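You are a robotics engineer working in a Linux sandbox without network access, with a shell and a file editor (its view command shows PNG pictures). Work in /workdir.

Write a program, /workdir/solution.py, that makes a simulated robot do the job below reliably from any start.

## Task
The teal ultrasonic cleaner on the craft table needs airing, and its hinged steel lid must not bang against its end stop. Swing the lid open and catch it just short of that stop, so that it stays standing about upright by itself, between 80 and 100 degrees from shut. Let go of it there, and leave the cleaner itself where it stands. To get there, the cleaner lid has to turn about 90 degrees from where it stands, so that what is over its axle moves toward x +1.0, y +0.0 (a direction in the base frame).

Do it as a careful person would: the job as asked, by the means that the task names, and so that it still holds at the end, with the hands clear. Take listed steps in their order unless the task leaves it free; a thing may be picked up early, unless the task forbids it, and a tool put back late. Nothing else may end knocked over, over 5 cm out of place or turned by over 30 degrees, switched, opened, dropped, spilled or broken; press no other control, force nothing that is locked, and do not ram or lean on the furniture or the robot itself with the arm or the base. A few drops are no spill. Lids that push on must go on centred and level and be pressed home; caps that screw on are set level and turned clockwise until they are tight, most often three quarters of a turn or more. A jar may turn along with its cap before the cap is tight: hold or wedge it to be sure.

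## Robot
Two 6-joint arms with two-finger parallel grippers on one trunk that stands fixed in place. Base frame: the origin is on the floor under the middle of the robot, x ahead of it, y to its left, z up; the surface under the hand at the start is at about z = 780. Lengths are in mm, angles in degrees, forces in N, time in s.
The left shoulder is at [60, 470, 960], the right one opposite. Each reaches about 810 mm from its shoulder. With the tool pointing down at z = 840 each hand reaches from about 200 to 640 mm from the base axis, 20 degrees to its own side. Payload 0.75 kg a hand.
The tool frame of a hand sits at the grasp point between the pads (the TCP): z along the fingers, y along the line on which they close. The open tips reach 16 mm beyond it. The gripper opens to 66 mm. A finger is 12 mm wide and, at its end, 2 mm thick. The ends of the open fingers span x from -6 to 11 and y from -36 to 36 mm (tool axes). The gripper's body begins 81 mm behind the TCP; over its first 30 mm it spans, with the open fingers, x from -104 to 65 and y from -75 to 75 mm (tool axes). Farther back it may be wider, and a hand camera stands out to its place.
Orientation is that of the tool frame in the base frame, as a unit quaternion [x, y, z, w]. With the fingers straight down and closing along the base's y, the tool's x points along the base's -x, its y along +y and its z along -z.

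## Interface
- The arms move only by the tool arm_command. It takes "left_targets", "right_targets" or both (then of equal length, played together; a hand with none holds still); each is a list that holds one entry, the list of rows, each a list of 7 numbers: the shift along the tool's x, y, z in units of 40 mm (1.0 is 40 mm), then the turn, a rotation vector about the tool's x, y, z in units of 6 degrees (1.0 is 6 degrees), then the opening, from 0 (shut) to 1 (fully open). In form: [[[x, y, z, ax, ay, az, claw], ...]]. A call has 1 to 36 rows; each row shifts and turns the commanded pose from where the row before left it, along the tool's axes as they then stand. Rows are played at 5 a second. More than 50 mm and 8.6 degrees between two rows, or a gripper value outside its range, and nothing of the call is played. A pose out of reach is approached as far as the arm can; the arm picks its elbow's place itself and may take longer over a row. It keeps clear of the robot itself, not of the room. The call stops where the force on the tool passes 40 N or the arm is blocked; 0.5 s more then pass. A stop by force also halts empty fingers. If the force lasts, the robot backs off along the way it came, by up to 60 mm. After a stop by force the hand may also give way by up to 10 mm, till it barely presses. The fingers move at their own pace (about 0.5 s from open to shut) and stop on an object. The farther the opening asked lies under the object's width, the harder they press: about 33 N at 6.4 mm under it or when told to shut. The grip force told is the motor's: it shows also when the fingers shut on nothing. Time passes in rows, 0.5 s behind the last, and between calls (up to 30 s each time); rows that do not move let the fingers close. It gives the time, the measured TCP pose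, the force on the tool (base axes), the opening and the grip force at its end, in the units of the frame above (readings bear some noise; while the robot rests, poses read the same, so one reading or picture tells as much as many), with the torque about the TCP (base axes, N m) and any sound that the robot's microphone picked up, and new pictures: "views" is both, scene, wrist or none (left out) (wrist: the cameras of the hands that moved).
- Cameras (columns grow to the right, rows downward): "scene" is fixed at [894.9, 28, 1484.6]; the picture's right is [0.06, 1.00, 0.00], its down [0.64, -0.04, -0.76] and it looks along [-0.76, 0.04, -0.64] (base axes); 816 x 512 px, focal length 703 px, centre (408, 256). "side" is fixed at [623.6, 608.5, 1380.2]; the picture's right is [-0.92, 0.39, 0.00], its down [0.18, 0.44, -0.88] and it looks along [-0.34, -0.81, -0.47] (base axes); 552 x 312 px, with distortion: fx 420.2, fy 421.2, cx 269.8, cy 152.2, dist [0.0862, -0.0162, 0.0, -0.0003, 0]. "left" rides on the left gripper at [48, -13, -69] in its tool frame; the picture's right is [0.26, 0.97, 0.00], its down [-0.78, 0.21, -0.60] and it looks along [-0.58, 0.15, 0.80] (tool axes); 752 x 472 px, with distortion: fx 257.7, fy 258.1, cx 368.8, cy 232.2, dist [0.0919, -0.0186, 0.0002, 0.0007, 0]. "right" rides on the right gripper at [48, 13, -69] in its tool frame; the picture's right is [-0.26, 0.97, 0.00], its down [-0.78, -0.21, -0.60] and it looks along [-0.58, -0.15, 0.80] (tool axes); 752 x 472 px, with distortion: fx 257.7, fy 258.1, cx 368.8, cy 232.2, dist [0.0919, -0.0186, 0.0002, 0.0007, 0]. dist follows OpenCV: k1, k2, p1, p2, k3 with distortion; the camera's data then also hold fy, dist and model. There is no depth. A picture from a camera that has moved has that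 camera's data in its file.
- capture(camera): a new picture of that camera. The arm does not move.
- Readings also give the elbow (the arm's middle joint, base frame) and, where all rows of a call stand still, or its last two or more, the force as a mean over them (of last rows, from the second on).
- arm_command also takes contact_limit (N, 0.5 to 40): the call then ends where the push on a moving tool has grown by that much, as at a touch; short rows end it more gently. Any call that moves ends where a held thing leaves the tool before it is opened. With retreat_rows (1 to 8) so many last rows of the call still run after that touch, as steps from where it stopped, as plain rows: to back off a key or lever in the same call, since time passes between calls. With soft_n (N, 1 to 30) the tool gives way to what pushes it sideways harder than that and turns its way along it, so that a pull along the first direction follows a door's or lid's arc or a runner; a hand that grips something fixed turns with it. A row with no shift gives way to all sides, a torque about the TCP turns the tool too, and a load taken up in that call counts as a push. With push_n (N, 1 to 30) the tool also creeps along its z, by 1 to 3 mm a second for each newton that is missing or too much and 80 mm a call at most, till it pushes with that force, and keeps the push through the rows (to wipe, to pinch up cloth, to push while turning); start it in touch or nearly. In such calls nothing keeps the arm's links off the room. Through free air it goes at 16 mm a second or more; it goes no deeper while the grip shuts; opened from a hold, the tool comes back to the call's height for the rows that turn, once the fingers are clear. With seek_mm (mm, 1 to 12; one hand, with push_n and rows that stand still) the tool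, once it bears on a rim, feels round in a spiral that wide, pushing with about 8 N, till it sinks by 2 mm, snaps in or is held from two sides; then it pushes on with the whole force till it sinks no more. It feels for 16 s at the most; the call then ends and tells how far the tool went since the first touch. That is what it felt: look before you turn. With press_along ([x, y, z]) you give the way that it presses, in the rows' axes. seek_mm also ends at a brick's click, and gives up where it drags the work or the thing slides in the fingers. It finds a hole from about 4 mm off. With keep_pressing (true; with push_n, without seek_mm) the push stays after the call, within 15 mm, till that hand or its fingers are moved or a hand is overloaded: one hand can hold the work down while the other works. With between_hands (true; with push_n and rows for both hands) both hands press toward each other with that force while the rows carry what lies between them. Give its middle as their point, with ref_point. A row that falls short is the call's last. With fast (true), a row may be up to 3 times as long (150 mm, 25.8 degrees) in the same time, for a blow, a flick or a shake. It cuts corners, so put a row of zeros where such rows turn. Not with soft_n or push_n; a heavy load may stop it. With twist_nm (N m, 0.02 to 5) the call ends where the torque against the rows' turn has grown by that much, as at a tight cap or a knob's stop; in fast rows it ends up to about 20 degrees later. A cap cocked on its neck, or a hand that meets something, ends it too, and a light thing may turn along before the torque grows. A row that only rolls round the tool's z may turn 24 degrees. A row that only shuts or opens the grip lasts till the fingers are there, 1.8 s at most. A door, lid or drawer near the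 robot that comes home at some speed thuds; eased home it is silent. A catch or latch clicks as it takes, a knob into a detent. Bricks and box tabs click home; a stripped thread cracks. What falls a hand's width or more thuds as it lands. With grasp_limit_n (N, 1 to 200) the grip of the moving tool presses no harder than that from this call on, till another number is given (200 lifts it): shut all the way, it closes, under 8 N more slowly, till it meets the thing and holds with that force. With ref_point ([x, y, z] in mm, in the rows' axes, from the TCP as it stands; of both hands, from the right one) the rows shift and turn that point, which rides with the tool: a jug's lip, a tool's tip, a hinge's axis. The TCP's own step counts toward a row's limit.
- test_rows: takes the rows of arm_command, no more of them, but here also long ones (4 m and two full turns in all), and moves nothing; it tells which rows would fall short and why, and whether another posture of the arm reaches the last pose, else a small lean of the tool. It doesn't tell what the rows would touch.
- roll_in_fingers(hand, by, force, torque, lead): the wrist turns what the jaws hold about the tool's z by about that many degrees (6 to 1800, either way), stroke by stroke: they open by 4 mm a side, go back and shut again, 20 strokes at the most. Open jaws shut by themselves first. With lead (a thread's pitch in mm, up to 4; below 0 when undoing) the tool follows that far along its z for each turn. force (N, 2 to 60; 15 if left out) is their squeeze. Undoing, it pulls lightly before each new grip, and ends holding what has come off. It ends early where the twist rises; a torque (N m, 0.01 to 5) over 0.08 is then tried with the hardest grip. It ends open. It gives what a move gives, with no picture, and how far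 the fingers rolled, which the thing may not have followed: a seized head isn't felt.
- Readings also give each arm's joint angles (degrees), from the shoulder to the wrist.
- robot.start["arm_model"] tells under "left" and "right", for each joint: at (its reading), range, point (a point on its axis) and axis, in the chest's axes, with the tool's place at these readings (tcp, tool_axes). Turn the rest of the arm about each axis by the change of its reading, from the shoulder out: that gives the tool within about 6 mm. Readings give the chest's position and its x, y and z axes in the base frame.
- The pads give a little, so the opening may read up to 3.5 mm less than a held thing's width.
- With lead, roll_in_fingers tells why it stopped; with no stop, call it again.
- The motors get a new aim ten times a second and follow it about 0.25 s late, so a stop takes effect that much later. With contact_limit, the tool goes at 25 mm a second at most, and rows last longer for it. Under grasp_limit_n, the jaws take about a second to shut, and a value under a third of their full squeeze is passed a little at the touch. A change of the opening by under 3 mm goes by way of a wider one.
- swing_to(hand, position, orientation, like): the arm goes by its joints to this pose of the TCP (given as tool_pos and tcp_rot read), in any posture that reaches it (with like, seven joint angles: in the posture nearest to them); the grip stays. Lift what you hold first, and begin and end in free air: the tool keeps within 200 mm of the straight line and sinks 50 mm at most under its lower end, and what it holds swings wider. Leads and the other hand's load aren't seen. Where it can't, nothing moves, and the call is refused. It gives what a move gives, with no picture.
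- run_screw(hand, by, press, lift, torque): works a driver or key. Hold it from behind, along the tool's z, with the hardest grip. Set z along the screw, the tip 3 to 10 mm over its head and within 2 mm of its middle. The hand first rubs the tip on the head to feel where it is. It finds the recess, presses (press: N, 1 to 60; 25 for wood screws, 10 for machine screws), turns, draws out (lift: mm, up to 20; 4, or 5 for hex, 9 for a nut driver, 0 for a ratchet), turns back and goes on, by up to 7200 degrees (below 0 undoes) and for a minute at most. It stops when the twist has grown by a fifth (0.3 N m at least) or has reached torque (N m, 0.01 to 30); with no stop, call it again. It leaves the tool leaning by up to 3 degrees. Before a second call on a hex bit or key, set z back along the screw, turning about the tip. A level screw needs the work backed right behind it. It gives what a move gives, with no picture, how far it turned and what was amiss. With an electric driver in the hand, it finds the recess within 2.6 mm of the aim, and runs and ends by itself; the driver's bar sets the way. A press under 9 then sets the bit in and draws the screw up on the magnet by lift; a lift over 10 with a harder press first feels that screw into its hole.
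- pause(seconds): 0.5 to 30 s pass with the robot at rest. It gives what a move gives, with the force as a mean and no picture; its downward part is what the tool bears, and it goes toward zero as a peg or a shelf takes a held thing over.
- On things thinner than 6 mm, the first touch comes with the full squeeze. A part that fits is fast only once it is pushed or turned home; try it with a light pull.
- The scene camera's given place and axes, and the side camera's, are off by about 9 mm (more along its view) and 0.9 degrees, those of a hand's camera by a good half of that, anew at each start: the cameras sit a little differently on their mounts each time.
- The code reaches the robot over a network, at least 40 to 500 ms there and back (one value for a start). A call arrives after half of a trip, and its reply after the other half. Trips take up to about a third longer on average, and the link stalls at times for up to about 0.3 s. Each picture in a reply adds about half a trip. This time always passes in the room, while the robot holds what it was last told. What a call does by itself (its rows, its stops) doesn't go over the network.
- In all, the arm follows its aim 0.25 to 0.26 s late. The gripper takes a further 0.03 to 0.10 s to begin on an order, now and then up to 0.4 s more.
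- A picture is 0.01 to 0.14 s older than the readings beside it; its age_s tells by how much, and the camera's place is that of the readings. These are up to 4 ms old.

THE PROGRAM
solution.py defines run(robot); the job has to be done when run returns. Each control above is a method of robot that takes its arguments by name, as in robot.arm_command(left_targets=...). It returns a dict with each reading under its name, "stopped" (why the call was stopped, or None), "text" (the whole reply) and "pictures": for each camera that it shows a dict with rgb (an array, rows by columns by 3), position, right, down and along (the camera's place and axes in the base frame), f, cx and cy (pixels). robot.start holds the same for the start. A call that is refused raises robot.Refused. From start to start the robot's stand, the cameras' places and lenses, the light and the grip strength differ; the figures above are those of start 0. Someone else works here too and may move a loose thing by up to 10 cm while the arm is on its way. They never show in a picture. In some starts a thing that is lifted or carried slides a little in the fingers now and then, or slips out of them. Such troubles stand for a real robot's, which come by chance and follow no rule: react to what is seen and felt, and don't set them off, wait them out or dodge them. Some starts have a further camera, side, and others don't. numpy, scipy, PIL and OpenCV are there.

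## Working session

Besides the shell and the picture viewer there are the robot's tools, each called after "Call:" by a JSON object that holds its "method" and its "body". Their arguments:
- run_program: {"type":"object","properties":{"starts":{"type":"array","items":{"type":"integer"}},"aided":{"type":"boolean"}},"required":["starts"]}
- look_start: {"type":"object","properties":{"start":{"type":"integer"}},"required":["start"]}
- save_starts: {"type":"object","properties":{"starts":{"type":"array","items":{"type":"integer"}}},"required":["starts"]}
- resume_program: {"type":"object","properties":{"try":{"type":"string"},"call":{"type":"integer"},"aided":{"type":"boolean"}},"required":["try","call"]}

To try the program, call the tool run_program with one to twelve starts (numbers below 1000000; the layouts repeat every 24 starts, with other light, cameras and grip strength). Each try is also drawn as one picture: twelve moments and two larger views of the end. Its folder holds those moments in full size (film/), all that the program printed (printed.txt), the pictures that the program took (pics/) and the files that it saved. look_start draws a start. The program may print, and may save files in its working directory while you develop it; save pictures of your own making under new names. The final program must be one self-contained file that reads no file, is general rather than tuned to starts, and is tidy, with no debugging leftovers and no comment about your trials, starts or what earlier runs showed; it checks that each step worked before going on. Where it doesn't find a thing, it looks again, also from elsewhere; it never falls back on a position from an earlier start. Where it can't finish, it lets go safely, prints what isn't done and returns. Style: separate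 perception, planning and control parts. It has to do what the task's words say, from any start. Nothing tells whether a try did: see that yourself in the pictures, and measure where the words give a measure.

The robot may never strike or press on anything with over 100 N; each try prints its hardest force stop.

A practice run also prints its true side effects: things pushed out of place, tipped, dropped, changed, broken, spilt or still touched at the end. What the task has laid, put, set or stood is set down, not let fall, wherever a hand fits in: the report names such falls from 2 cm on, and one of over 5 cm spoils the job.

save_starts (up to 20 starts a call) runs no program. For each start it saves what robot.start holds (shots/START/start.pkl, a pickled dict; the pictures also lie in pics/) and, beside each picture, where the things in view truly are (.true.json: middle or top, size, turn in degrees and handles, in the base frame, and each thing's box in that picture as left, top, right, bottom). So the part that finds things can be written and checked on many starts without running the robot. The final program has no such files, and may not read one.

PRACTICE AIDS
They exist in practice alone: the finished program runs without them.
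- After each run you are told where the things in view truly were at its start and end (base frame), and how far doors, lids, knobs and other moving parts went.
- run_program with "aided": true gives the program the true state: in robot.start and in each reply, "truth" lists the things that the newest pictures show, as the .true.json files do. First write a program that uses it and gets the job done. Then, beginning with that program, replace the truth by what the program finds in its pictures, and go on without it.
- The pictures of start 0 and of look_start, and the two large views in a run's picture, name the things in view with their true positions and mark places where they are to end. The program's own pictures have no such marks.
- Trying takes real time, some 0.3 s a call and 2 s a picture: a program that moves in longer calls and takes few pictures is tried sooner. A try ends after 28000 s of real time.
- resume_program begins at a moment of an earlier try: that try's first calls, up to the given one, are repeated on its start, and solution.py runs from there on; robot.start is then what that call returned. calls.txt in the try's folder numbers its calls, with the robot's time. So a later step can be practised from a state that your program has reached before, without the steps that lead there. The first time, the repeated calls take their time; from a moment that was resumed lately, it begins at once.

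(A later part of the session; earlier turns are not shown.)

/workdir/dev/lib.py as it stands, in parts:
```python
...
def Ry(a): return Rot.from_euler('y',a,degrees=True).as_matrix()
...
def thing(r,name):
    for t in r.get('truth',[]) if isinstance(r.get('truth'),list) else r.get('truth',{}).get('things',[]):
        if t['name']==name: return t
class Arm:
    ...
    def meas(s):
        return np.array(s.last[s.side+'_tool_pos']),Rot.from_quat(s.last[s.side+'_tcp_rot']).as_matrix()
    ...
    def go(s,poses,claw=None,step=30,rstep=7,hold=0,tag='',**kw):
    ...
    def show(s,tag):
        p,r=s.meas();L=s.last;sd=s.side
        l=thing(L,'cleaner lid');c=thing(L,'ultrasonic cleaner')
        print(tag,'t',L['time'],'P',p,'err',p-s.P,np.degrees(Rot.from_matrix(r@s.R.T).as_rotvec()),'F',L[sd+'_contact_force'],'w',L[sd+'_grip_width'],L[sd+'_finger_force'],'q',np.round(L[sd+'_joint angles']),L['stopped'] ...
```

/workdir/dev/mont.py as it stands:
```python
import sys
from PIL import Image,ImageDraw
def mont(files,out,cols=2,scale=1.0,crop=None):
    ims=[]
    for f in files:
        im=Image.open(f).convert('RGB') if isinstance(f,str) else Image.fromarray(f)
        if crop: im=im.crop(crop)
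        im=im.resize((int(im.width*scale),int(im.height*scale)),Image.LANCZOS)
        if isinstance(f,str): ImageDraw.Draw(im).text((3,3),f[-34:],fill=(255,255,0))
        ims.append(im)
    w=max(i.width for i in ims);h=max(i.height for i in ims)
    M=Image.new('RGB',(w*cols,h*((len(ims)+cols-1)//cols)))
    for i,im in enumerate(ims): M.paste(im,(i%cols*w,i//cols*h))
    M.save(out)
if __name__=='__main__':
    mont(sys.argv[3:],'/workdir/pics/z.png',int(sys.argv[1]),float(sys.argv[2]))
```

View /workdir/pics/z.png

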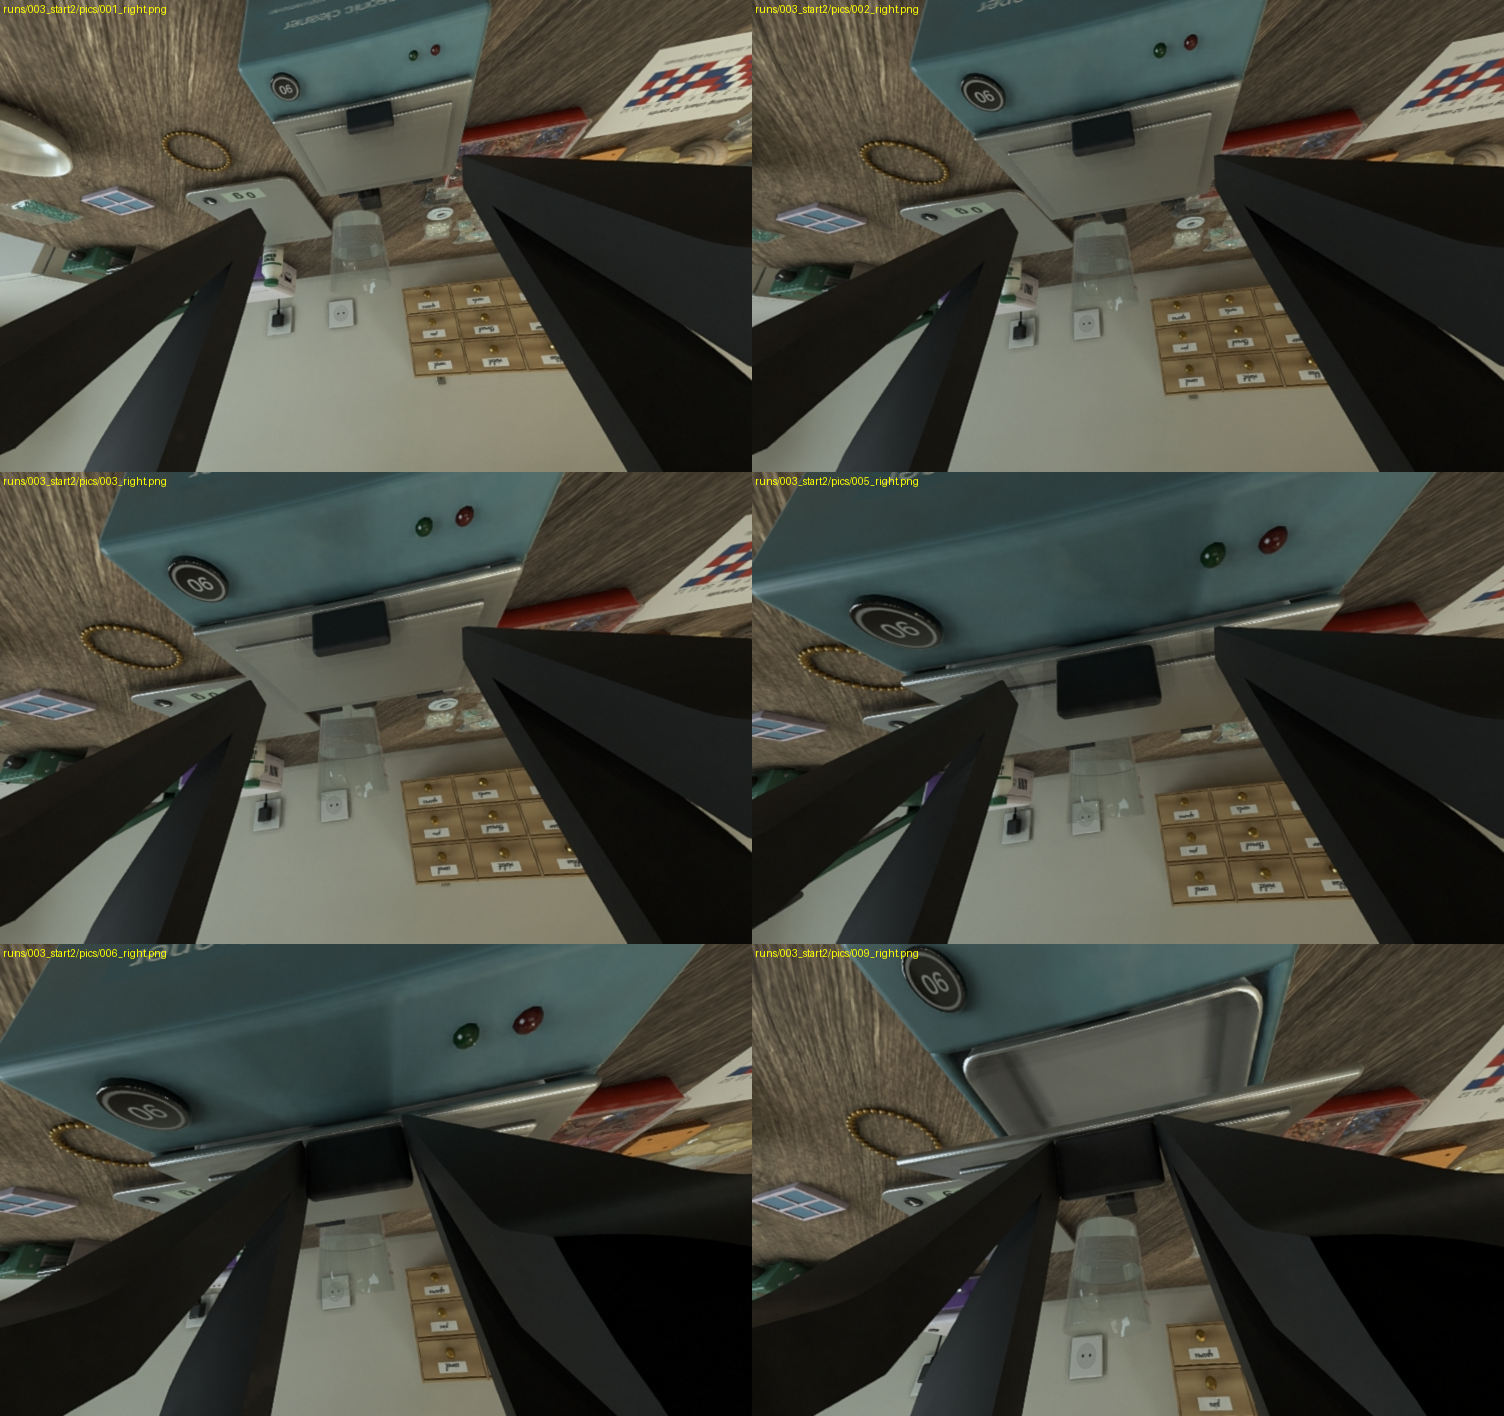

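```bash
cd /workdir; cat > solution.py <<'E'
import sys,os
sys.path.insert(0,'/workdir/dev')
from lib import *
def run(robot):
    l=thing(robot.start,'cleaner lid');piv=np.array(l['pivot']);h=np.array(l['handles'][0])
    side='right' if piv[1]<=0 else 'left';s=1 if side=='right' else -1
    o=Arm(robot,'left' if s>0 else 'right')
    o.go([([230,s*300,1100],D)],tag='park')
    a=Arm(robot,side)
    a.go([(piv+[-170,0,170],Ry(-5)@D)],views='both',tag='look')
    for i in range(3):
        a.go([(a.P,a.R)],hold=5,tag='hold')
    R0=Ry(-45)@D
    g=h+[-4,0,7]
    a.go([(g-R0[:,2]*50+[0,0,20],R0)],views='both',tag='mid')
    for i in range(3):
        a.last=robot.pause(seconds=1.5);a.show('pause')
    a.go([(g-R0[:,2]*25,R0)],step=8,views='both',tag='near')
    e=a.meas()[0]-a.P
    a.go([(g-e,R0)],step=8,views='both',tag='at')
    a.go([(a.P,a.R)],claw=0,hold=5,grasp_limit_n=6,views='both',tag='grip')
    g=a.meas()[0];e=np.array([-3,0,0])
    for th in (12,24,36):
        a.go([(piv+Ry(t)@(g-piv)-e,Ry(t*.55)@R0) for t in np.linspace(th-12,th,5)[1:]],views='both',tag=f'th{th}')
    a.go([(a.P,a.R)],claw=1,hold=3,views='both',tag='open')
    a.go([(a.P+[-40,0,25],a.R),(piv+[-190,0,150],Ry(-15)@D)],views='both',tag='back')
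    R1=Ry(-72)@D
    tip=lambda t,r=90:piv+Ry(t)@[-r,0,-2]-R1[:,2]*16
    a.go([(tip(22)+[-70,0,10],R1)],claw=0,views='both',tag='pre')
    a.go([(tip(22),R1)],step=10,views='both',tag='under')
    for t0,t1 in ((22,45),(45,60),(60,75),(75,83),(83,90)):
        a.go([(tip(t),R1) for t in np.linspace(t0,t1,6)[1:]],views='both',tag=f'push{t1}')
    a.go([(a.P+[-50,0,0],R1)],claw=1,step=10,views='both',tag='off')
    a.go([(piv+[-170,0,170],Ry(-15)@D)],views='both',tag='look')
    robot.pause(seconds=20)
    a.go([(a.P,a.R)],views='both',tag='end')
E
```

```text
(no output)
```

Call:
{"method": "run_program", "body": {"starts": [1], "aided": true}}

```text
start 1: the program ran to its end; ended at 78 s after 28 calls; force stops 0; side effects: none; picture: runs/004_start1/film.png
truly, at the start (base frame, mm): cleaner lid middle [469.0, 0.0, 879.0], turned to -0.0 degrees (shut 0.0, open 105.0); cleaner start key middle [401.0, -50.0, 875.0], slid to -0.0 (shut 0.0, open 2.0); ultrasonic cleaner middle [456.0, 0.0, 827.0], turned -90.0 degrees; ultrasonic cleaner cord middle [567.0, -55.0, 800.0]; blue bead jar lid middle [300.0, -410.0, 837.0], turned -90.0 degrees; brass bead bangle middle [525.0, -230.0, 783.0], turned -90.0 degrees; blue bead jar middle [300.0, -410.0, 810.0], turned -90.0 degrees; bead dish middle [450.0, -370.0, 796.0], turned -90.0 degrees
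truly, at the end (base frame, mm): cleaner lid middle [469.0, 0.0, 880.0], turned to 0.3 degrees (shut 0.0, open 105.0); cleaner start key middle [401.0, -50.0, 875.0], slid to -0.0 (shut 0.0, open 2.0); ultrasonic cleaner middle [456.0, 0.0, 827.0], turned -90.0 degrees; ultrasonic cleaner cord middle [567.0, -55.0, 800.0]; ultrasonic cleaner plug middle [650.0, -30.0, 801.0], turned -89.0 degrees; brass bead bangle middle [525.0, -230.0, 783.0], turned -90.0 degrees; bead box lid middle [621.0, 173.0, 805.0], turned to -0.0 degrees (shut 0.0, open 170.0); red bead box middle [621.0, 170.0, 792.0], turned -91.0 degrees
truly, parts that move: cleaner lid turns from 0 (shut) to 105 (open) degrees: -0 at the start, -0 to 0.3 on the way, 0.3 at the end; cleaner start key slides from 0 (shut) to 2 (open) mm: -0 at the start, -0 to -0 on the way, -0 at the end; bead box lid turns from 0 (shut) to 170 (open) degrees: -0 at the start, -0 to -0 on the way, -0 at the end; bead scale tare button slides from 0 (shut) to 2 (open) mm: -0 at the start, -0 to -0 on the way, -0 at the end
, -90.0) 
th36 t 33.9 P [435.1 -21.  954.7] err [-17.2 -14.5   5. ] [0.2 0.7 0.1] F [-14.8, -22.3, -5.3] w 0.0 0.1 q [ 57.  39.   0.  54. -21.  73.  61.] None | lid 0.3 ([456.0, 0.0, 827.0], -90.0) 
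open t 35.9 P [435.4 -20.9 954.7] err [-16.9 -14.4   5. ] [ 0.2  0.8 -0.1] F [-11.2, -17.2, -3.8] w 65.7 0.0 q [ 57.  39.   0.  54. -21.  74.  60.] None | lid 0.3 ([456.0, 0.0, 827.0], -90.0) 
back t 37.9 P [ 320.6  -17.  1014.8] err [-14.4 -17.  -14.2] [-2.   1.4 -0. ] F [-0.8, -3.9, -8.9] w 65.7 0.1 q [ 65.  32.   0.  54. -13.  90.  64.] None | lid 0.3 ([456.0, 0.0, 827.0], -90.0) 
pre t 40.8 P [342.2 -14.6 935.7] err [-13.4 -14.6   9.9] [ 0.8  0.8 -0.1] F [1.9, 4.9, 4.2] w 26.6 0.0 q [ 78.  35.   0.  91. -81.  70. 123.] None | lid 0.3 ([456.0, 0.0, 827.0], -90.0) 
under t 43.2 P [407.1 -16.8 920.6] err [-18.5 -16.8   4.8] [-0.1  1.  -0.3] F [-7.0, -15.7, 3.8] w 0.1 0.1 q [ 71.  39.   0.  86. -84.  64. 120.] None | lid 0.3 ([456.0, 0.0, 827.0], -90.0) 
push45 t 45.0 P [426.7 -17.6 930.4] err [-18.  -17.6 -15.8] [-2.3  1.5 -0.2] F [-3.3, -3.2, -7.8] w 0.1 0.0 q [ 69.  39.   0.  83. -83.  63. 114.] None | lid 0.3 ([456.0, 0.0, 827.0], -90.0) 
push60 t 46.7 P [444.5 -15.9 944.4] err [-18.6 -15.9 -16.5] [-2.   1.5 -0.2] F [-3.9, -3.9, -7.2] w 0.1 0.1 q [ 67.  39.   0.  80. -82.  62. 111.] None | lid 0.3 ([456.0, 0.0, 827.0], -90.0) 
push75 t 48.5 P [466.5 -16.1 960.7] err [-18.1 -16.1  -9.7] [-1.3  1.4 -0.2] F [-6.0, -9.6, -4.4] w 0.1 0.0 q [ 64.  39.   0.  77. -82.  60. 107.] None | lid 0.3 ([456.0, 0.0, 827.0], -90.0) 
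push83 t 50.3 P [479.5 -16.2 972.3] err [-17.3 -16.2  -0.7] [-0.6  1.1 -0.3] F [-8.4, -13.4, -1.1] w 0.1 0.0 q [ 63.  39.   0.  74. -81.  59. 106.] None | lid 0.3 ([456.0, 0.0, 827.0], -90.0) 
push90 t 52.1 P [490.5 -17.  977.2] err [-17.3 -17.    3.3] [-0.2  1.  -0.1] F [-11.2, -18.8, 1.0] w 0.1 0.0 q [ 62.  39.   0.  73. -81.  58. 104.] None | lid 0.3 ([456.0, 0.0, 827.0], -90.0) 
off t 53.8 P [445.4 -14.  959.4] err [-12.4 -14.  -14.5] [-1.1  1.8 -0.2] F [10.2, 19.7, -4.2] w 65.7 0.1 q [ 67.  38.   0.  79. -81.  62. 109.] None | lid 0.3 ([456.0, 0.0, 827.0], -90.0) 
look t 56.4 P [ 338.7  -15.5 1055.3] err [-16.3 -15.5   6.3] [0.1 0.4 0.2] F [-13.6, -25.9, -12.7] w 65.7 0.0 q [ 63.  34.   0.  42. -13.  97.  61.] None | lid 0.3 ([456.0, 0.0, 827.0], -90.0) 
end t 78.0 P [ 339.2  -15.  1055.5] err [-15.8 -15.    6.5] [0.2 0.6 0. ] F [-3.6, -6.5, -2.5] w 65.7 0.0 q [ 63.  34.   0.  41. -13.  98.  61.] None | lid 0.3 ([456.0, 0.0, 827.0], -90.0)
```

```bash
cd /workdir; head -18 runs/004_start1/printed.txt | cut -c1-190; python3 dev/mont.py 2 .8 runs/004_start1/pics/00{1,2,3,4,5,6}_right.png
```

```text
park t 2.0 P [ 231.1  296.8 1099.3] err [ 1.1 -3.2 -0.7] [-0.2  0.   0.3] F [6.0, -9.2, 4.9] w 66.3 0.0 q [ 45. -22.   0. 104.   0.  97.  46.] None | lid -0.0 ([456.0, 0.0, 827.0], -90.0) 
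look t 3.8 P [ 339.6  -12.3 1056.3] err [-15.4 -12.3   7.3] [0.2 1.  0. ] F [-5.0, -6.8, -1.3] w 65.8 0.0 q [ 60.  48.   0.  14.  -4. 116.  58.] None | lid -0.0 ([456.0, 0.0, 827.0], -90.0) 
hold t 5.8 P [ 340.   -12.5 1056.3] err [-15.  -12.5   7.3] [0.2 0.9 0. ] F [-2.9, -4.4, -0.2] w 65.8 0.0 q [ 60.  48.   0.  14.  -4. 116.  58.] None | lid -0.0 ([456.0, 0.0, 827.0], -90.0) 
hold t 7.6 P [ 340.1  -12.6 1056.3] err [-14.9 -12.6   7.3] [ 0.2  0.9 -0.1] F [-3.2, -3.3, 0.0] w 65.8 0.0 q [ 60.  48.   0.  14.  -4. 116.  58.] None | lid -0.0 ([456.0, 0.0, 827.0], -90.0
hold t 9.5 P [ 340.1  -12.6 1056.2] err [-14.9 -12.6   7.2] [ 0.1  0.9 -0.1] F [-2.5, -3.3, 0.2] w 65.8 0.1 q [ 60.  48.   0.  14.  -4. 116.  58.] None | lid -0.0 ([456.0, 0.0, 827.0], -90.0
mid t 11.4 P [371.1 -15.2 952.4] err [-12.5 -15.2  -3. ] [-0.8  1.5 -0.6] F [6.4, 15.7, 2.3] w 65.8 0.0 q [ 69.  31.   0.  77. -46.  64.  87.] None | lid -0.0 ([456.0, 0.0, 827.0], -90.0) 
pause t 13.6 P [371.3 -15.4 952.2] err [-12.3 -15.4  -3.2] [-1.   1.2 -0.4] F [5.5, 14.1, 1.6] w 65.8 0.1 q [ 69.  31.   0.  77. -47.  64.  88.] None | lid -0.0 ([456.0, 0.0, 827.0], -90.0) 
pause t 15.8 P [371.1 -15.5 952. ] err [-12.5 -15.5  -3.4] [-1.   1.2 -0.3] F [4.4, 12.5, 0.8] w 65.8 0.1 q [ 69.  30.   0.  77. -47.  64.  88.] None | lid -0.0 ([456.0, 0.0, 827.0], -90.0) 
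pause t 17.9 P [370.9 -15.6 952. ] err [-12.7 -15.6  -3.4] [-0.9  1.2 -0.2] F [3.6, 9.7, -0.1] w 65.8 0.0 q [ 69.  30.   0.  77. -47.  64.  88.] None | lid -0.0 ([456.0, 0.0, 827.0], -90.0) 
near t 19.8 P [383.9 -13.8 930. ] err [-17.4 -13.8  12.3] [ 0.5  0.6 -0. ] F [0.4, 5.4, 5.9] w 65.8 0.2 q [ 68.  32.   0.  79. -49.  60.  91.] None | lid -0.0 ([456.0, 0.0, 827.0], -90.0) 
at t 22.0 P [417.1  -3.3 891.9] err [-19.3 -17.1   4.2] [-0.1  1.  -0.3] F [-9.9, -18.7, 2.5] w 65.8 0.1 q [ 65.  40.   0.  72. -49.  57.  89.] None | lid -0.0 ([456.0, 0.0, 827.0], -90.0) 
grip t 28.9 P [422.2  -6.5 891.7] err [-14.2 -20.3   4. ] [-0.3  1.  -0.9] F [-5.6, -8.9, 4.1] w 48.3 4.6 q [ 64.  40.   0.  72. -49.  57.  89.] None | lid -0.0 ([456.0, 0.0, 828.0], -90.0) 
th12 t 30.7 P [410.4 -23.2 897.8] err [-19.7 -16.7 -15. ] [-1.6  1.8  0.1] F [1.3, 3.9, -6.1] w 29.9 0.1 q [ 63.  37.   0.  74. -39.  58.  80.] None | lid -0.0 ([456.0, 0.0, 827.0], -90.0) 
th24 t 32.3 P [421.3 -21.7 927.7] err [-18.  -15.2  -4.7] [-0.6  1.2  0.3] F [-8.3, -13.9, -4.6] w 0.0 0.0 q [ 60.  37.   0.  66. -29.  64.  69.] None | lid 0.3 ([456.0, 0.0, 827.0], -90.0) 
th36 t 33.9 P [435.1 -21.  954.7] err [-17.2 -14.5   5. ] [0.2 0.7 0.1] F [-14.8, -22.3, -5.3] w 0.0 0.1 q [ 57.  39.   0.  54. -21.  73.  61.] None | lid 0.3 ([456.0, 0.0, 827.0], -90.0) 
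open t 35.9 P [435.4 -20.9 954.7] err [-16.9 -14.4   5. ] [ 0.2  0.8 -0.1] F [-11.2, -17.2, -3.8] w 65.7 0.0 q [ 57.  39.   0.  54. -21.  74.  60.] None | lid 0.3 ([456.0, 0.0, 827.0], -90.0
back t 37.9 P [ 320.6  -17.  1014.8] err [-14.4 -17.  -14.2] [-2.   1.4 -0. ] F [-0.8, -3.9, -8.9] w 65.7 0.1 q [ 65.  32.   0.  54. -13.  90.  64.] None | lid 0.3 ([456.0, 0.0, 827.0], -90.
pre t 40.8 P [342.2 -14.6 935.7] err [-13.4 -14.6   9.9] [ 0.8  0.8 -0.1] F [1.9, 4.9, 4.2] w 26.6 0.0 q [ 78.  35.   0.  91. -81.  70. 123.] None | lid 0.3 ([456.0, 0.0, 827.0], -90.0) Traceback (most recent call last):
  File "/workdir/dev/mont.py", line 16, in <module>
    mont(sys.argv[3:],'/workdir/pics/z.png',int(sys.argv[1]),float(sys.argv[2]))
    ~~~~^^^^^^^^^^^^^^^^^^^^^^^^^^^^^^^^^^^^^^^^^^^^^^^^^^^^^^^^^^^^^^^^^^^^^^^^
  File "/workdir/dev/mont.py", line 6, in mont
    im=Image.open(f).convert('RGB') if isinstance(f,str) else Image.fromarray(f)
       ~~~~~~~~~~^^^
    fp = builtins.open(filename, "rb")
FileNotFoundError: [Errno 2] No such file or directory: 'runs/004_start1/pics/001_right.png'
```

View /workdir/pics/z.png

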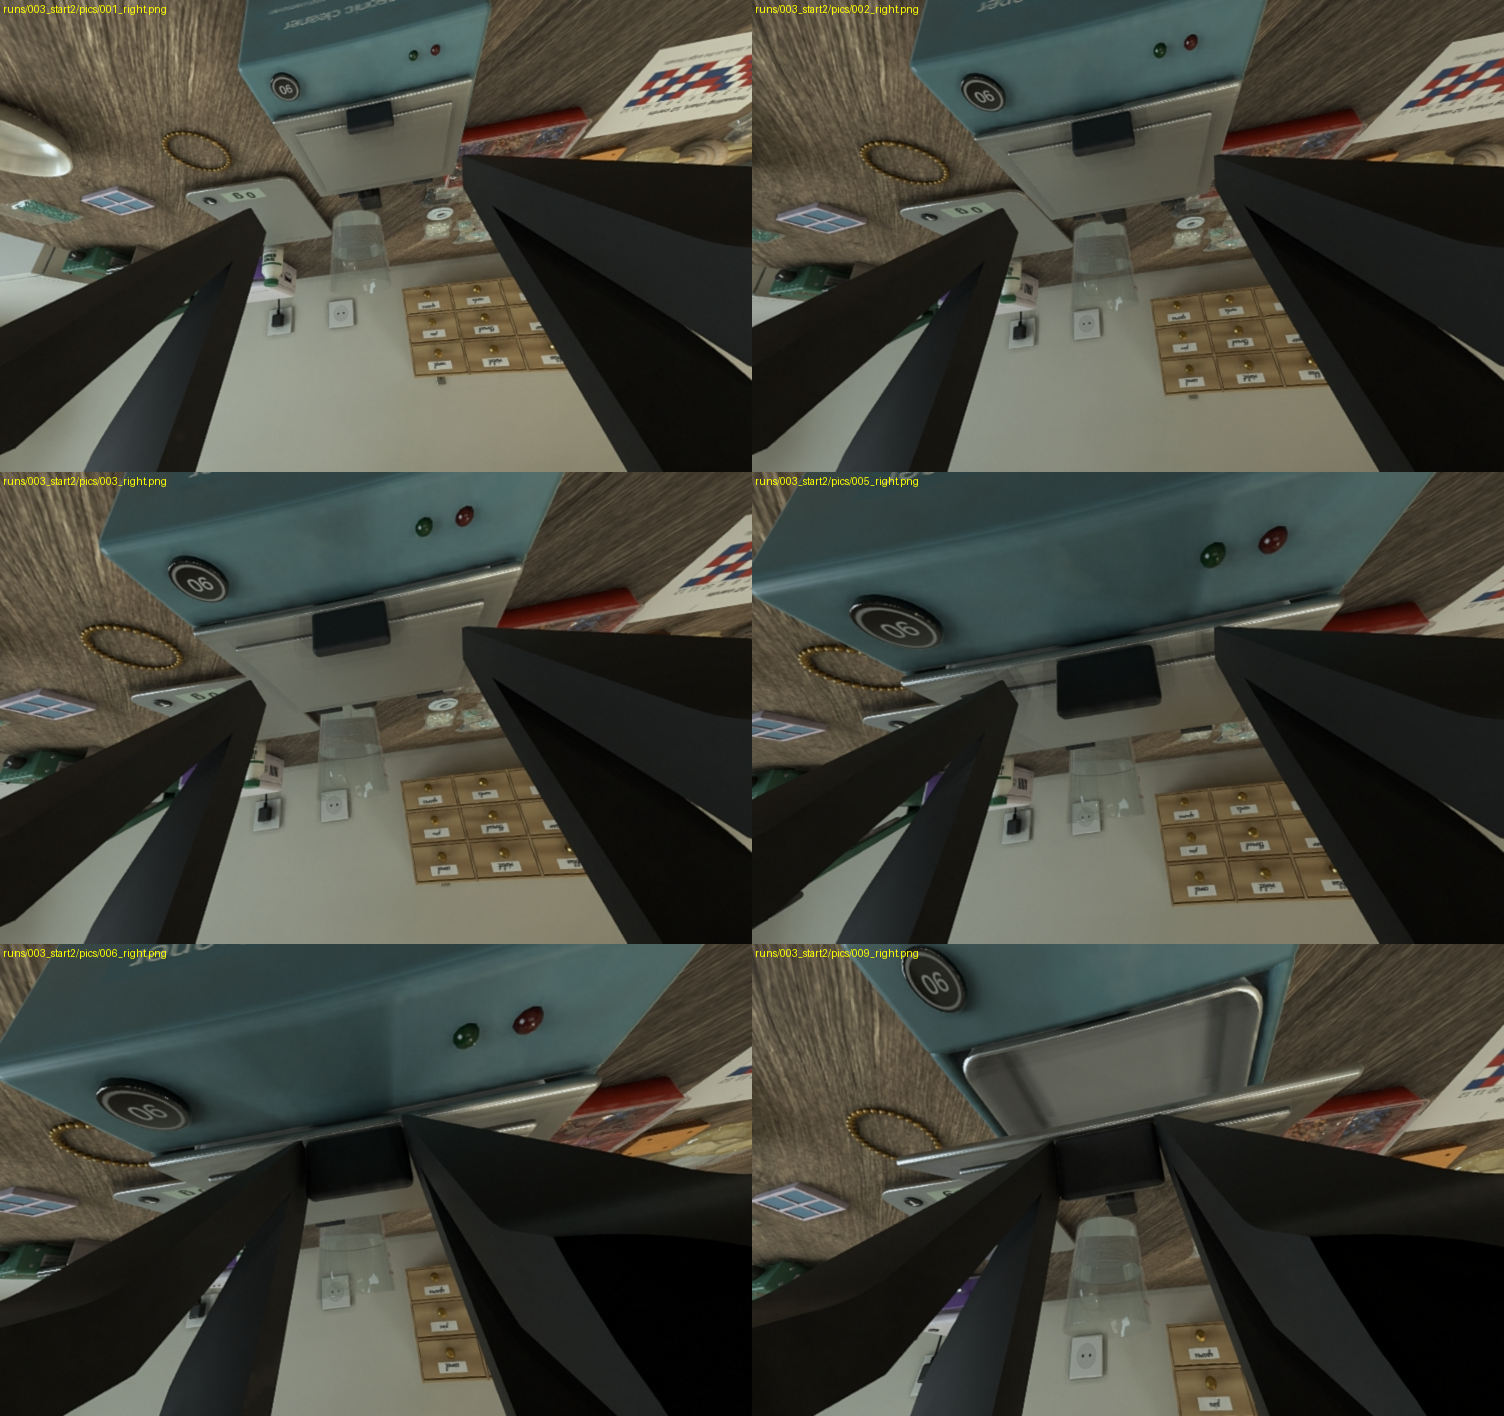

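```bash
cd /workdir; ls runs/004_start1/pics | tr '\n' ' ' | cut -c1-400; cat > solution.py <<'E'
import sys,os
sys.path.insert(0,'/workdir/dev')
from lib import *
def run(robot):
    rng=np.random.default_rng(0)
    o=Arm(robot,'left');o.go([([230,300,1100],D)],tag='park')
    a=Arm(robot,'right');log=[]
    def rec(tag):
        log.append(dict(tag=tag,P=a.P.copy(),R=a.R.copy(),**{k:v for k,v in a.last.items() if k not in('pictures','truth','text')}))
    rec('start')
    C=np.array([380,-60,970.]);R0=Ry(-45)@D
    a.go([(C,R0)]);rec('c')
    for ax in (2,0,1):
        for dv in [5]*5+[-5]*10+[5]*5:
            a.go([(a.P+np.eye(3)[ax]*dv,R0)]);rec(f'ax{ax}')
    for i in range(24):
        a.go([(C+rng.uniform(-35,35,3),Ry(rng.uniform(-25,12))@R0)],step=rng.choice([6,25]));rec('rnd')
        if i%6==0:
            a.go([(a.P,a.R)],claw=1-a.claw,hold=3);rec('claw')
            a.last=robot.pause(seconds=8);rec('pause')
    pickle.dump((robot.start['arm_model'],log),open(f'/workdir/dev/id_{int(robot.start["right_tool_pos"][0]*10)}.pkl','wb'))
E
```

```text
000_left.json 000_left.png 000_right.json 000_right.png 000_scene.json 000_scene.png 000_side.json 000_side.png 002_right.json 002_right.png 002_scene.json 002_scene.png 007_right.json 007_right.png 007_scene.json 007_scene.png 012_right.json 012_right.png 012_scene.json 012_scene.png 013_right.json 013_right.png 013_scene.json 013_scene.png 014_right.json 014_right.png 014_scene.json 014_scene.pn
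```

Call:
{"method": "run_program", "body": {"starts": [1,2,3]}}

```text
start 1: the program ran to its end; ended at 136 s after 94 calls; force stops 0; side effects: none; picture: runs/005_start1/film.png
truly, at the start (base frame, mm): cleaner lid middle [469.0, 0.0, 879.0], turned to -0.0 degrees (shut 0.0, open 105.0); cleaner start key middle [401.0, -50.0, 875.0], slid to -0.0 (shut 0.0, open 2.0); ultrasonic cleaner middle [456.0, 0.0, 827.0], turned -90.0 degrees; ultrasonic cleaner cord middle [567.0, -55.0, 800.0]; blue bead jar lid middle [300.0, -410.0, 837.0], turned -90.0 degrees; brass bead bangle middle [525.0, -230.0, 783.0], turned -90.0 degrees; blue bead jar middle [300.0, -410.0, 810.0], turned -90.0 degrees; bead dish middle [450.0, -370.0, 796.0], turned -90.0 degrees
truly, at the end (base frame, mm): cleaner lid middle [469.0, 0.0, 879.0], turned to -0.0 degrees (shut 0.0, open 105.0); cleaner start key middle [401.0, -50.0, 875.0], slid to -0.0 (shut 0.0, open 2.0); ultrasonic cleaner middle [456.0, 0.0, 827.0], turned -90.0 degrees; ultrasonic cleaner cord middle [567.0, -55.0, 800.0]; brass bead bangle middle [525.0, -230.0, 783.0], turned -90.0 degrees; ultrasonic cleaner plug middle [650.0, -30.0, 801.0], turned -89.0 degrees; bead box lid middle [621.0, 173.0, 805.0], turned to -0.0 degrees (shut 0.0, open 170.0); bead scale tare button middle [604.0, -275.0, 799.0], slid to -0.0 (shut 0.0, open 2.0); bead dish middle [450.0, -370.0, 796.0], turned -90.0 degrees; red bead box middle [621.0, 170.0, 792.0], turned -91.0 degrees; blue bead jar lid middle [300.0, -410.0, 837.0], turned -90.0 degrees; blue bead jar middle [300.0, -410.0, 810.0], turned -90.0 degrees; bead scale middle [690.0, -220.0, 789.0], turned -90.0 degrees; measuring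 jug middle [760.0, -78.0, 852.0], turned 180.0 degrees; black bead bag middle [730.0, 115.0, 786.0], turned -90.0 degrees
truly, parts that move: cleaner lid turns from 0 (shut) to 105 (open) degrees: -0 at the start, -0 to -0 on the way, -0 at the end; cleaner start key slides from 0 (shut) to 2 (open) mm: -0 at the start, -0 to -0 on the way, -0 at the end; bead scale tare button slides from 0 (shut) to 2 (open) mm: -0 at the start, -0 to -0 on the way, -0 at the end; bead box lid turns from 0 (shut) to 170 (open) degrees: -0 at the start, -0 to -0 on the way, -0 at the end
 [ 68.  24.   0.  99. -79.  60. 114.] None | lid None None 
 t 96.8 P [402.1 -77.1 986.4] err [  2.    1.1 -10. ] [-0.7  0.8 -0.2] F [8.4, 14.2, -4.4] w 66.0 0.0 q [ 68.  22.   0.  99. -79.  61. 112.] None | lid None None 
 t 98.2 P [367.2 -86.8 953.5] err [ -1.3  -2.3 -13. ] [-1.6  0.3  0. ] F [-2.3, -3.2, -7.7] w 66.0 0.0 q [ 65.  18.   0.  95. -45.  58.  87.] None | lid None None 
 t 100.0 P [367.  -85.8 955. ] err [ -1.5  -1.3 -11.5] [-1.2  0.7 -0.1] F [-0.1, 2.0, -6.0] w 0.0 26.4 q [ 65.  18.   0.  95. -44.  58.  86.] None | lid None None 
 t 110.5 P [349.7 -63.7 956.5] err [1.1 3.  7.6] [ 1.1  0.3 -0.1] F [2.3, 3.0, 5.9] w 0.0 25.7 q [ 75.  24.   0. 102. -78.  64. 121.] None | lid None None 
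 t 111.9 P [381.8 -73.8 968.4] err [ -3.8   0.3 -13.6] [-1.8  0.4 -0.1] F [-0.8, -1.6, -8.5] w 0.0 26.2 q [ 70.  22.   0.  99. -73.  61. 110.] None | lid None None 
 t 113.3 P [367.3 -87.1 964.8] err [ -3.3   0.5 -14.2] [-1.8  0.4  0.3] F [-0.9, -2.2, -9.2] w 0.0 26.1 q [ 64.  18.   0.  91. -37.  60.  79.] None | lid None None 
 t 114.5 P [375.1 -30.4 971.4] err [-0.7 -2.2  1.4] [ 0.1  0.5 -0.2] F [-4.6, -18.4, -0.4] w 0.0 25.9 q [ 71.  27.   0.  85. -59.  62.  98.] None | lid None None 
 t 115.6 P [412.2 -29.9 971.5] err [-2.5 -1.3  4.3] [ 0.1 -0.3  0.4] F [-9.3, -18.7, -2.9] w 0.0 25.4 q [ 64.  29.   0.  75. -43.  62.  80.] None | lid None None 
 t 118.0 P [381.1 -56.7 980. ] err [  1.3   1.2 -10. ] [-0.9  0.9  0. ] F [7.9, 17.4, -1.6] w 0.0 26.4 q [ 69.  22.   0.  91. -60.  61.  97.] None | lid None None 
 t 119.8 P [380.7 -56.6 980.9] err [ 0.9  1.3 -9.1] [-0.7  0.4 -0.1] F [7.0, 13.3, -2.8] w 66.0 0.1 q [ 69.  22.   0.  91. -60.  61.  98.] None | lid None None 
 t 129.7 P [390.1 -34.6 945.9] err [-4.7 -4.8  2.9] [-0.  -0.3 -0.3] F [-9.0, -16.8, -0.6] w 66.0 0.0 q [ 66.  29.   0.  82. -47.  59.  88.] None | lid None None 
 t 130.9 P [407.3 -28.6 939.1] err [-2.6 -1.4  3.1] [ 0.2 -0.   0.4] F [-9.7, -18.4, -2.4] w 66.0 0.0 q [ 63.  31.   0.  76. -39.  60.  79.] None | lid None None 
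 t 132.4 P [411.1 -78.3 992. ] err [ -0.9   6.3 -11.1] [-0.4  0.2  0.2] F [9.5, 16.7, 1.0] w 66.0 0.1 q [ 60.  21.   0.  82. -36.  62.  72.] None | lid None None 
 t 135.0 P [403.9 -61.6 959.5] err [ 1.3 -0.2  8.2] [ 0.8 -0.1 -0.6] F [3.0, 5.0, 6.1] w 66.0 0.1 q [ 62.  24.   0.  85. -43.  58.  82.] None | lid None None 
 t 136.0 P [363.7 -56.5 953.4] err [  0.1   0.8 -12.6] [-1.1  0.3 -0.1] F [5.9, 10.6, -4.2] w 66.0 0.1 q [ 66.  23.   0.  85. -37.  62.  81.] None | lid None None

start 2: the program ran to its end; ended at 160 s after 94 calls; force stops 0; side effects: none; picture: runs/005_start2/film.png
truly, at the start (base frame, mm): cleaner lid middle [469.0, -50.0, 879.0], turned to -0.0 degrees (shut 0.0, open 105.0); cleaner start key middle [401.0, -100.0, 875.0], slid to -0.0 (shut 0.0, open 2.0); ultrasonic cleaner middle [456.0, -50.0, 827.0], turned -90.0 degrees; blue bead jar lid middle [300.0, -460.0, 837.0], turned -90.0 degrees; blue bead jar middle [300.0, -460.0, 810.0], turned -90.0 degrees; brass bead bangle middle [525.0, -280.0, 783.0], turned -90.0 degrees; bead dish middle [450.0, -420.0, 796.0], turned -90.0 degrees; ultrasonic cleaner cord middle [567.0, -105.0, 800.0]
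truly, at the end (base frame, mm): cleaner lid middle [469.0, -50.0, 879.0], turned to -0.0 degrees (shut 0.0, open 105.0); cleaner start key middle [401.0, -100.0, 875.0], slid to -0.0 (shut 0.0, open 2.0); ultrasonic cleaner middle [456.0, -50.0, 827.0], turned -90.0 degrees; ultrasonic cleaner cord middle [567.0, -105.0, 800.0]; ultrasonic cleaner plug middle [650.0, -80.0, 801.0], turned -89.0 degrees; brass bead bangle middle [525.0, -280.0, 783.0], turned -90.0 degrees; bead box lid middle [621.0, 123.0, 805.0], turned to -0.0 degrees (shut 0.0, open 170.0); red bead box middle [621.0, 120.0, 792.0], turned -91.0 degrees; bead scale tare button middle [604.0, -325.0, 799.0], slid to -0.0 (shut 0.0, open 2.0); bead dish middle [450.0, -420.0, 796.0], turned -90.0 degrees; black bead bag middle [730.0, 65.0, 786.0], turned -90.0 degrees; bead scale middle [690.0, -270.0, 789.0], turned -90.0 degrees; measuring jug middle [760.0, -128.0, 852.0], turned -180.0 degrees; blue bead jar lid middle [300.0, -460.0, 837.0], turned -90.0 degrees; blue bead jar middle [300.0, -460.0, 810.0], turned -90.0 degrees; gold bugle bead bag middle [730.0, 116.0, 783.0], turned -90.0 degrees
truly, parts that move: cleaner lid turns from 0 (shut) to 105 (open) degrees: -0 at the start, -0 to -0 on the way, -0 at the end; cleaner start key slides from 0 (shut) to 2 (open) mm: -0 at the start, -0 to -0 on the way, -0 at the end; bead box lid turns from 0 (shut) to 170 (open) degrees: -0 at the start, -0 to -0 on the way, -0 at the end; bead scale tare button slides from 0 (shut) to 2 (open) mm: -0 at the start, -0 to -0 on the way, -0 at the end
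8.  24.   0.  99. -80.  60. 114.] None | lid None None 
 t 116.2 P [402.4 -76.3 982.8] err [  2.3   1.9 -13.6] [-1.3  0.7 -0.2] F [5.0, 7.6, -5.2] w 66.0 0.0 q [ 68.  22.   0.  99. -79.  61. 112.] None | lid None None 
 t 117.9 P [366.1 -84.7 952.4] err [ -2.4  -0.2 -14.1] [-2.   0.3  0.1] F [-1.3, -1.3, -9.3] w 66.0 0.0 q [ 66.  19.   0.  94. -45.  58.  86.] None | lid None None 
 t 120.0 P [365.9 -84.4 953.4] err [ -2.6   0.1 -13.1] [-1.9  0.7  0. ] F [1.2, 0.8, -8.2] w 0.0 16.5 q [ 66.  19.   0.  94. -44.  58.  86.] None | lid None None 
 t 130.9 P [350.8 -64.6 954.5] err [2.2 2.1 5.6] [ 0.9  0.2 -0.3] F [2.2, 3.5, 4.8] w 0.0 17.0 q [ 75.  24.   0. 102. -78.  65. 121.] None | lid None None 
 t 132.5 P [382.8 -74.8 966.6] err [ -2.8  -0.7 -15.4] [-2.4  0.4  0.2] F [-1.1, -2.0, -8.8] w 0.0 16.4 q [ 70.  22.   0.  99. -74.  61. 110.] None | lid None None 
 t 134.2 P [368.3 -87.4 963.8] err [ -2.3   0.2 -15.2] [-2.1  0.3  0.2] F [-1.0, -1.0, -9.8] w 0.0 16.2 q [ 64.  18.   0.  91. -38.  61.  79.] None | lid None None 
 t 135.7 P [374.4 -30.3 968.6] err [-1.4 -2.1 -1.4] [-0.2  0.5 -0.2] F [-4.5, -18.6, -1.1] w 0.0 16.8 q [ 71.  27.   0.  86. -60.  62.  98.] None | lid None None 
 t 137.1 P [412.5 -27.4 968.8] err [-2.2  1.2  1.6] [-0.1  0.  -0. ] F [-7.4, -14.1, -0.8] w 0.0 16.6 q [ 64.  30.   0.  74. -43.  62.  79.] None | lid None None 
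 t 139.9 P [381.3 -55.6 977. ] err [  1.5   2.3 -13. ] [-1.   0.7 -0. ] F [8.2, 18.1, -3.1] w 0.0 16.5 q [ 69.  23.   0.  91. -61.  61.  98.] None | lid None None 
 t 142.0 P [381.2 -56.7 977.7] err [  1.4   1.2 -12.3] [-1.2  0.4 -0.2] F [5.9, 9.7, -3.6] w 65.8 0.1 q [ 69.  23.   0.  91. -61.  61.  98.] None | lid None None 
 t 152.4 P [391.1 -31.3 943.9] err [-3.7 -1.5  0.9] [-0.4 -0.2  0.1] F [-8.0, -16.2, -0.9] w 65.8 0.1 q [ 66.  29.   0.  81. -47.  60.  87.] None | lid None None 
 t 153.9 P [407.  -27.3 937.3] err [-2.9 -0.1  1.3] [ 0.  -0.1  0.3] F [-8.6, -19.1, -2.9] w 65.8 0.1 q [ 63.  32.   0.  75. -40.  60.  80.] None | lid None None 
 t 155.6 P [412.7 -79.8 991.6] err [  0.7   4.8 -11.5] [-0.8  0.3  0.2] F [10.5, 17.8, -0.4] w 65.8 0.2 q [ 59.  21.   0.  82. -36.  62.  72.] None | lid None None 
 t 158.4 P [403.8 -62.  956.9] err [ 1.2 -0.6  5.6] [ 0.4 -0.2 -0.5] F [1.8, 3.9, 5.9] w 65.8 0.0 q [ 62.  24.   0.  85. -43.  57.  83.] None | lid None None 
 t 159.7 P [365.2 -56.4 952.6] err [  1.6   0.9 -13.4] [-1.2  0.2  0.2] F [8.4, 14.7, -2.9] w 65.8 0.0 q [ 66.  23.   0.  85. -37.  62.  80.] None | lid None None

start 3: the program ran to its end; ended at 160 s after 94 calls; force stops 0; side effects: none; picture: runs/005_start3/film.png
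truly, at the start (base frame, mm): cleaner lid middle [469.0, 50.0, 879.0], turned to -0.0 degrees (shut 0.0, open 105.0); cleaner start key middle [401.0, 0.0, 875.0], slid to -0.0 (shut 0.0, open 2.0); ultrasonic cleaner middle [456.0, 50.0, 827.0], turned -90.0 degrees; blue bead jar lid middle [300.0, -360.0, 837.0], turned -90.0 degrees; blue bead jar middle [300.0, -360.0, 810.0], turned -90.0 degrees; brass bead bangle middle [525.0, -180.0, 783.0], turned -90.0 degrees; bead dish middle [450.0, -320.0, 796.0], turned -90.0 degrees; ultrasonic cleaner cord middle [567.0, -5.0, 800.0]; red bead jar lid middle [320.0, -480.0, 837.0], turned -90.0 degrees
truly, at the end (base frame, mm): cleaner lid middle [469.0, 50.0, 879.0], turned to -0.0 degrees (shut 0.0, open 105.0); cleaner start key middle [401.0, 0.0, 875.0], slid to -0.0 (shut 0.0, open 2.0); ultrasonic cleaner middle [456.0, 50.0, 827.0], turned -90.0 degrees; ultrasonic cleaner cord middle [567.0, -5.0, 800.0]; brass bead bangle middle [525.0, -180.0, 783.0], turned -90.0 degrees; bead dish middle [450.0, -320.0, 796.0], turned -90.0 degrees; bead scale tare button middle [604.0, -225.0, 799.0], slid to -0.0 (shut 0.0, open 2.0); ultrasonic cleaner plug middle [650.0, 20.0, 801.0], turned -89.0 degrees; blue bead jar lid middle [300.0, -360.0, 837.0], turned -90.0 degrees; blue bead jar middle [300.0, -360.0, 810.0], turned -90.0 degrees; bead scale middle [690.0, -170.0, 789.0], turned -90.0 degrees; bead box lid middle [621.0, 223.0, 805.0], turned to -0.0 degrees (shut 0.0, open 170.0); resin pendant mould middle [590.0, -360.0, 785.0], turned -82.0 degrees; red bead box middle [621.0, 220.0, 792.0], turned -91.0 degrees; measuring jug middle [760.0, -28.0, 852.0], turned -180.0 degrees; red bead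 jar lid middle [320.0, -480.0, 837.0], turned -90.0 degrees
truly, parts that move: cleaner lid turns from 0 (shut) to 105 (open) degrees: -0 at the start, -0 to -0 on the way, -0 at the end; cleaner start key slides from 0 (shut) to 2 (open) mm: -0 at the start, -0 to -0 on the way, -0 at the end; bead scale tare button slides from 0 (shut) to 2 (open) mm: -0 at the start, -0 to -0 on the way, -0 at the end; bead box lid turns from 0 (shut) to 170 (open) degrees: -0 at the start, -0 to -0 on the way, -0 at the end
[ 67.  24.   0.  99. -80.  60. 114.] None | lid None None 
 t 116.6 P [403.2 -77.2 983.6] err [  3.1   1.  -12.8] [-0.8  0.7 -0.1] F [7.3, 14.5, -4.4] w 65.8 0.1 q [ 68.  22.   0.  99. -80.  61. 113.] None | lid None None 
 t 118.3 P [367.3 -84.6 951. ] err [ -1.2  -0.1 -15.5] [-2.   0.3  0. ] F [-0.6, -0.3, -8.8] w 65.8 0.1 q [ 65.  19.   0.  95. -45.  58.  87.] None | lid None None 
 t 120.4 P [367.1 -84.2 951.8] err [ -1.4   0.3 -14.7] [-1.6  0.7  0. ] F [-0.5, -0.1, -8.2] w 0.0 22.6 q [ 65.  19.   0.  94. -44.  58.  86.] None | lid None None 
 t 131.4 P [350.  -64.2 956.3] err [1.4 2.5 7.4] [ 1.   0.1 -0.2] F [1.1, 2.3, 4.9] w 0.0 22.7 q [ 75.  24.   0. 102. -78.  65. 121.] None | lid None None 
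 t 132.9 P [385.1 -73.9 966.9] err [ -0.5   0.2 -15.1] [-1.9  0.4 -0.1] F [-1.2, 0.4, -8.7] w 0.0 22.8 q [ 70.  22.   0.  99. -73.  61. 110.] None | lid None None 
 t 134.6 P [369.2 -87.4 963.5] err [ -1.4   0.2 -15.5] [-1.8  0.4  0.3] F [0.6, 0.7, -8.8] w 0.0 23.0 q [ 63.  18.   0.  91. -37.  60.  79.] None | lid None None 
 t 136.1 P [375.5 -31.6 973.8] err [-0.3 -3.4  3.8] [ 0.   0.4 -0. ] F [-4.9, -16.5, -0.6] w 0.0 22.5 q [ 71.  26.   0.  85. -59.  62.  98.] None | lid None None 
 t 137.4 P [412.8 -28.5 971.6] err [-1.9  0.1  4.4] [ 0.  -0.6 -0.1] F [-8.4, -18.2, -2.0] w 0.0 22.2 q [ 64.  30.   0.  74. -43.  62.  80.] None | lid None None 
 t 140.1 P [380.5 -56.  977.2] err [  0.7   1.9 -12.8] [-1.2  0.8 -0.1] F [7.8, 17.9, -2.4] w 0.0 22.2 q [ 69.  23.   0.  91. -60.  61.  97.] None | lid None None 
 t 142.2 P [380.2 -56.  978.1] err [  0.4   1.9 -11.9] [-1.3  0.4 -0. ] F [5.8, 15.0, -3.3] w 65.3 0.3 q [ 69.  23.   0.  91. -61.  61.  98.] None | lid None None 
 t 152.7 P [393.5 -32.3 946.4] err [-1.3 -2.5  3.4] [ 0.1 -0.4 -0.2] F [-8.1, -16.2, -1.0] w 65.3 0.0 q [ 66.  29.   0.  81. -47.  59.  87.] None | lid None None 
 t 154.2 P [408.  -27.8 938.3] err [-1.9 -0.6  2.3] [ 0.3 -0.2  0.2] F [-8.3, -17.3, -1.6] w 65.3 0.0 q [ 63.  32.   0.  76. -40.  60.  80.] None | lid None None 
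 t 155.9 P [414.  -80.1 989.4] err [  2.    4.5 -13.7] [-0.8  0.6  0.1] F [10.0, 17.0, -1.6] w 65.3 0.1 q [ 59.  21.   0.  82. -36.  62.  72.] None | lid None None 
 t 158.8 P [403.7 -61.3 959.2] err [1.1 0.1 7.9] [ 0.6 -0.2 -0.3] F [0.3, 0.9, 5.7] w 65.3 0.0 q [ 62.  24.   0.  85. -43.  57.  82.] None | lid None None 
 t 160.0 P [365.7 -56.9 951.9] err [  2.1   0.4 -14.1] [-1.3  0.3 -0.1] F [4.0, 9.8, -5.7] w 65.3 0.1 q [ 66.  24.   0.  85. -37.  62.  80.] None | lid None None
```

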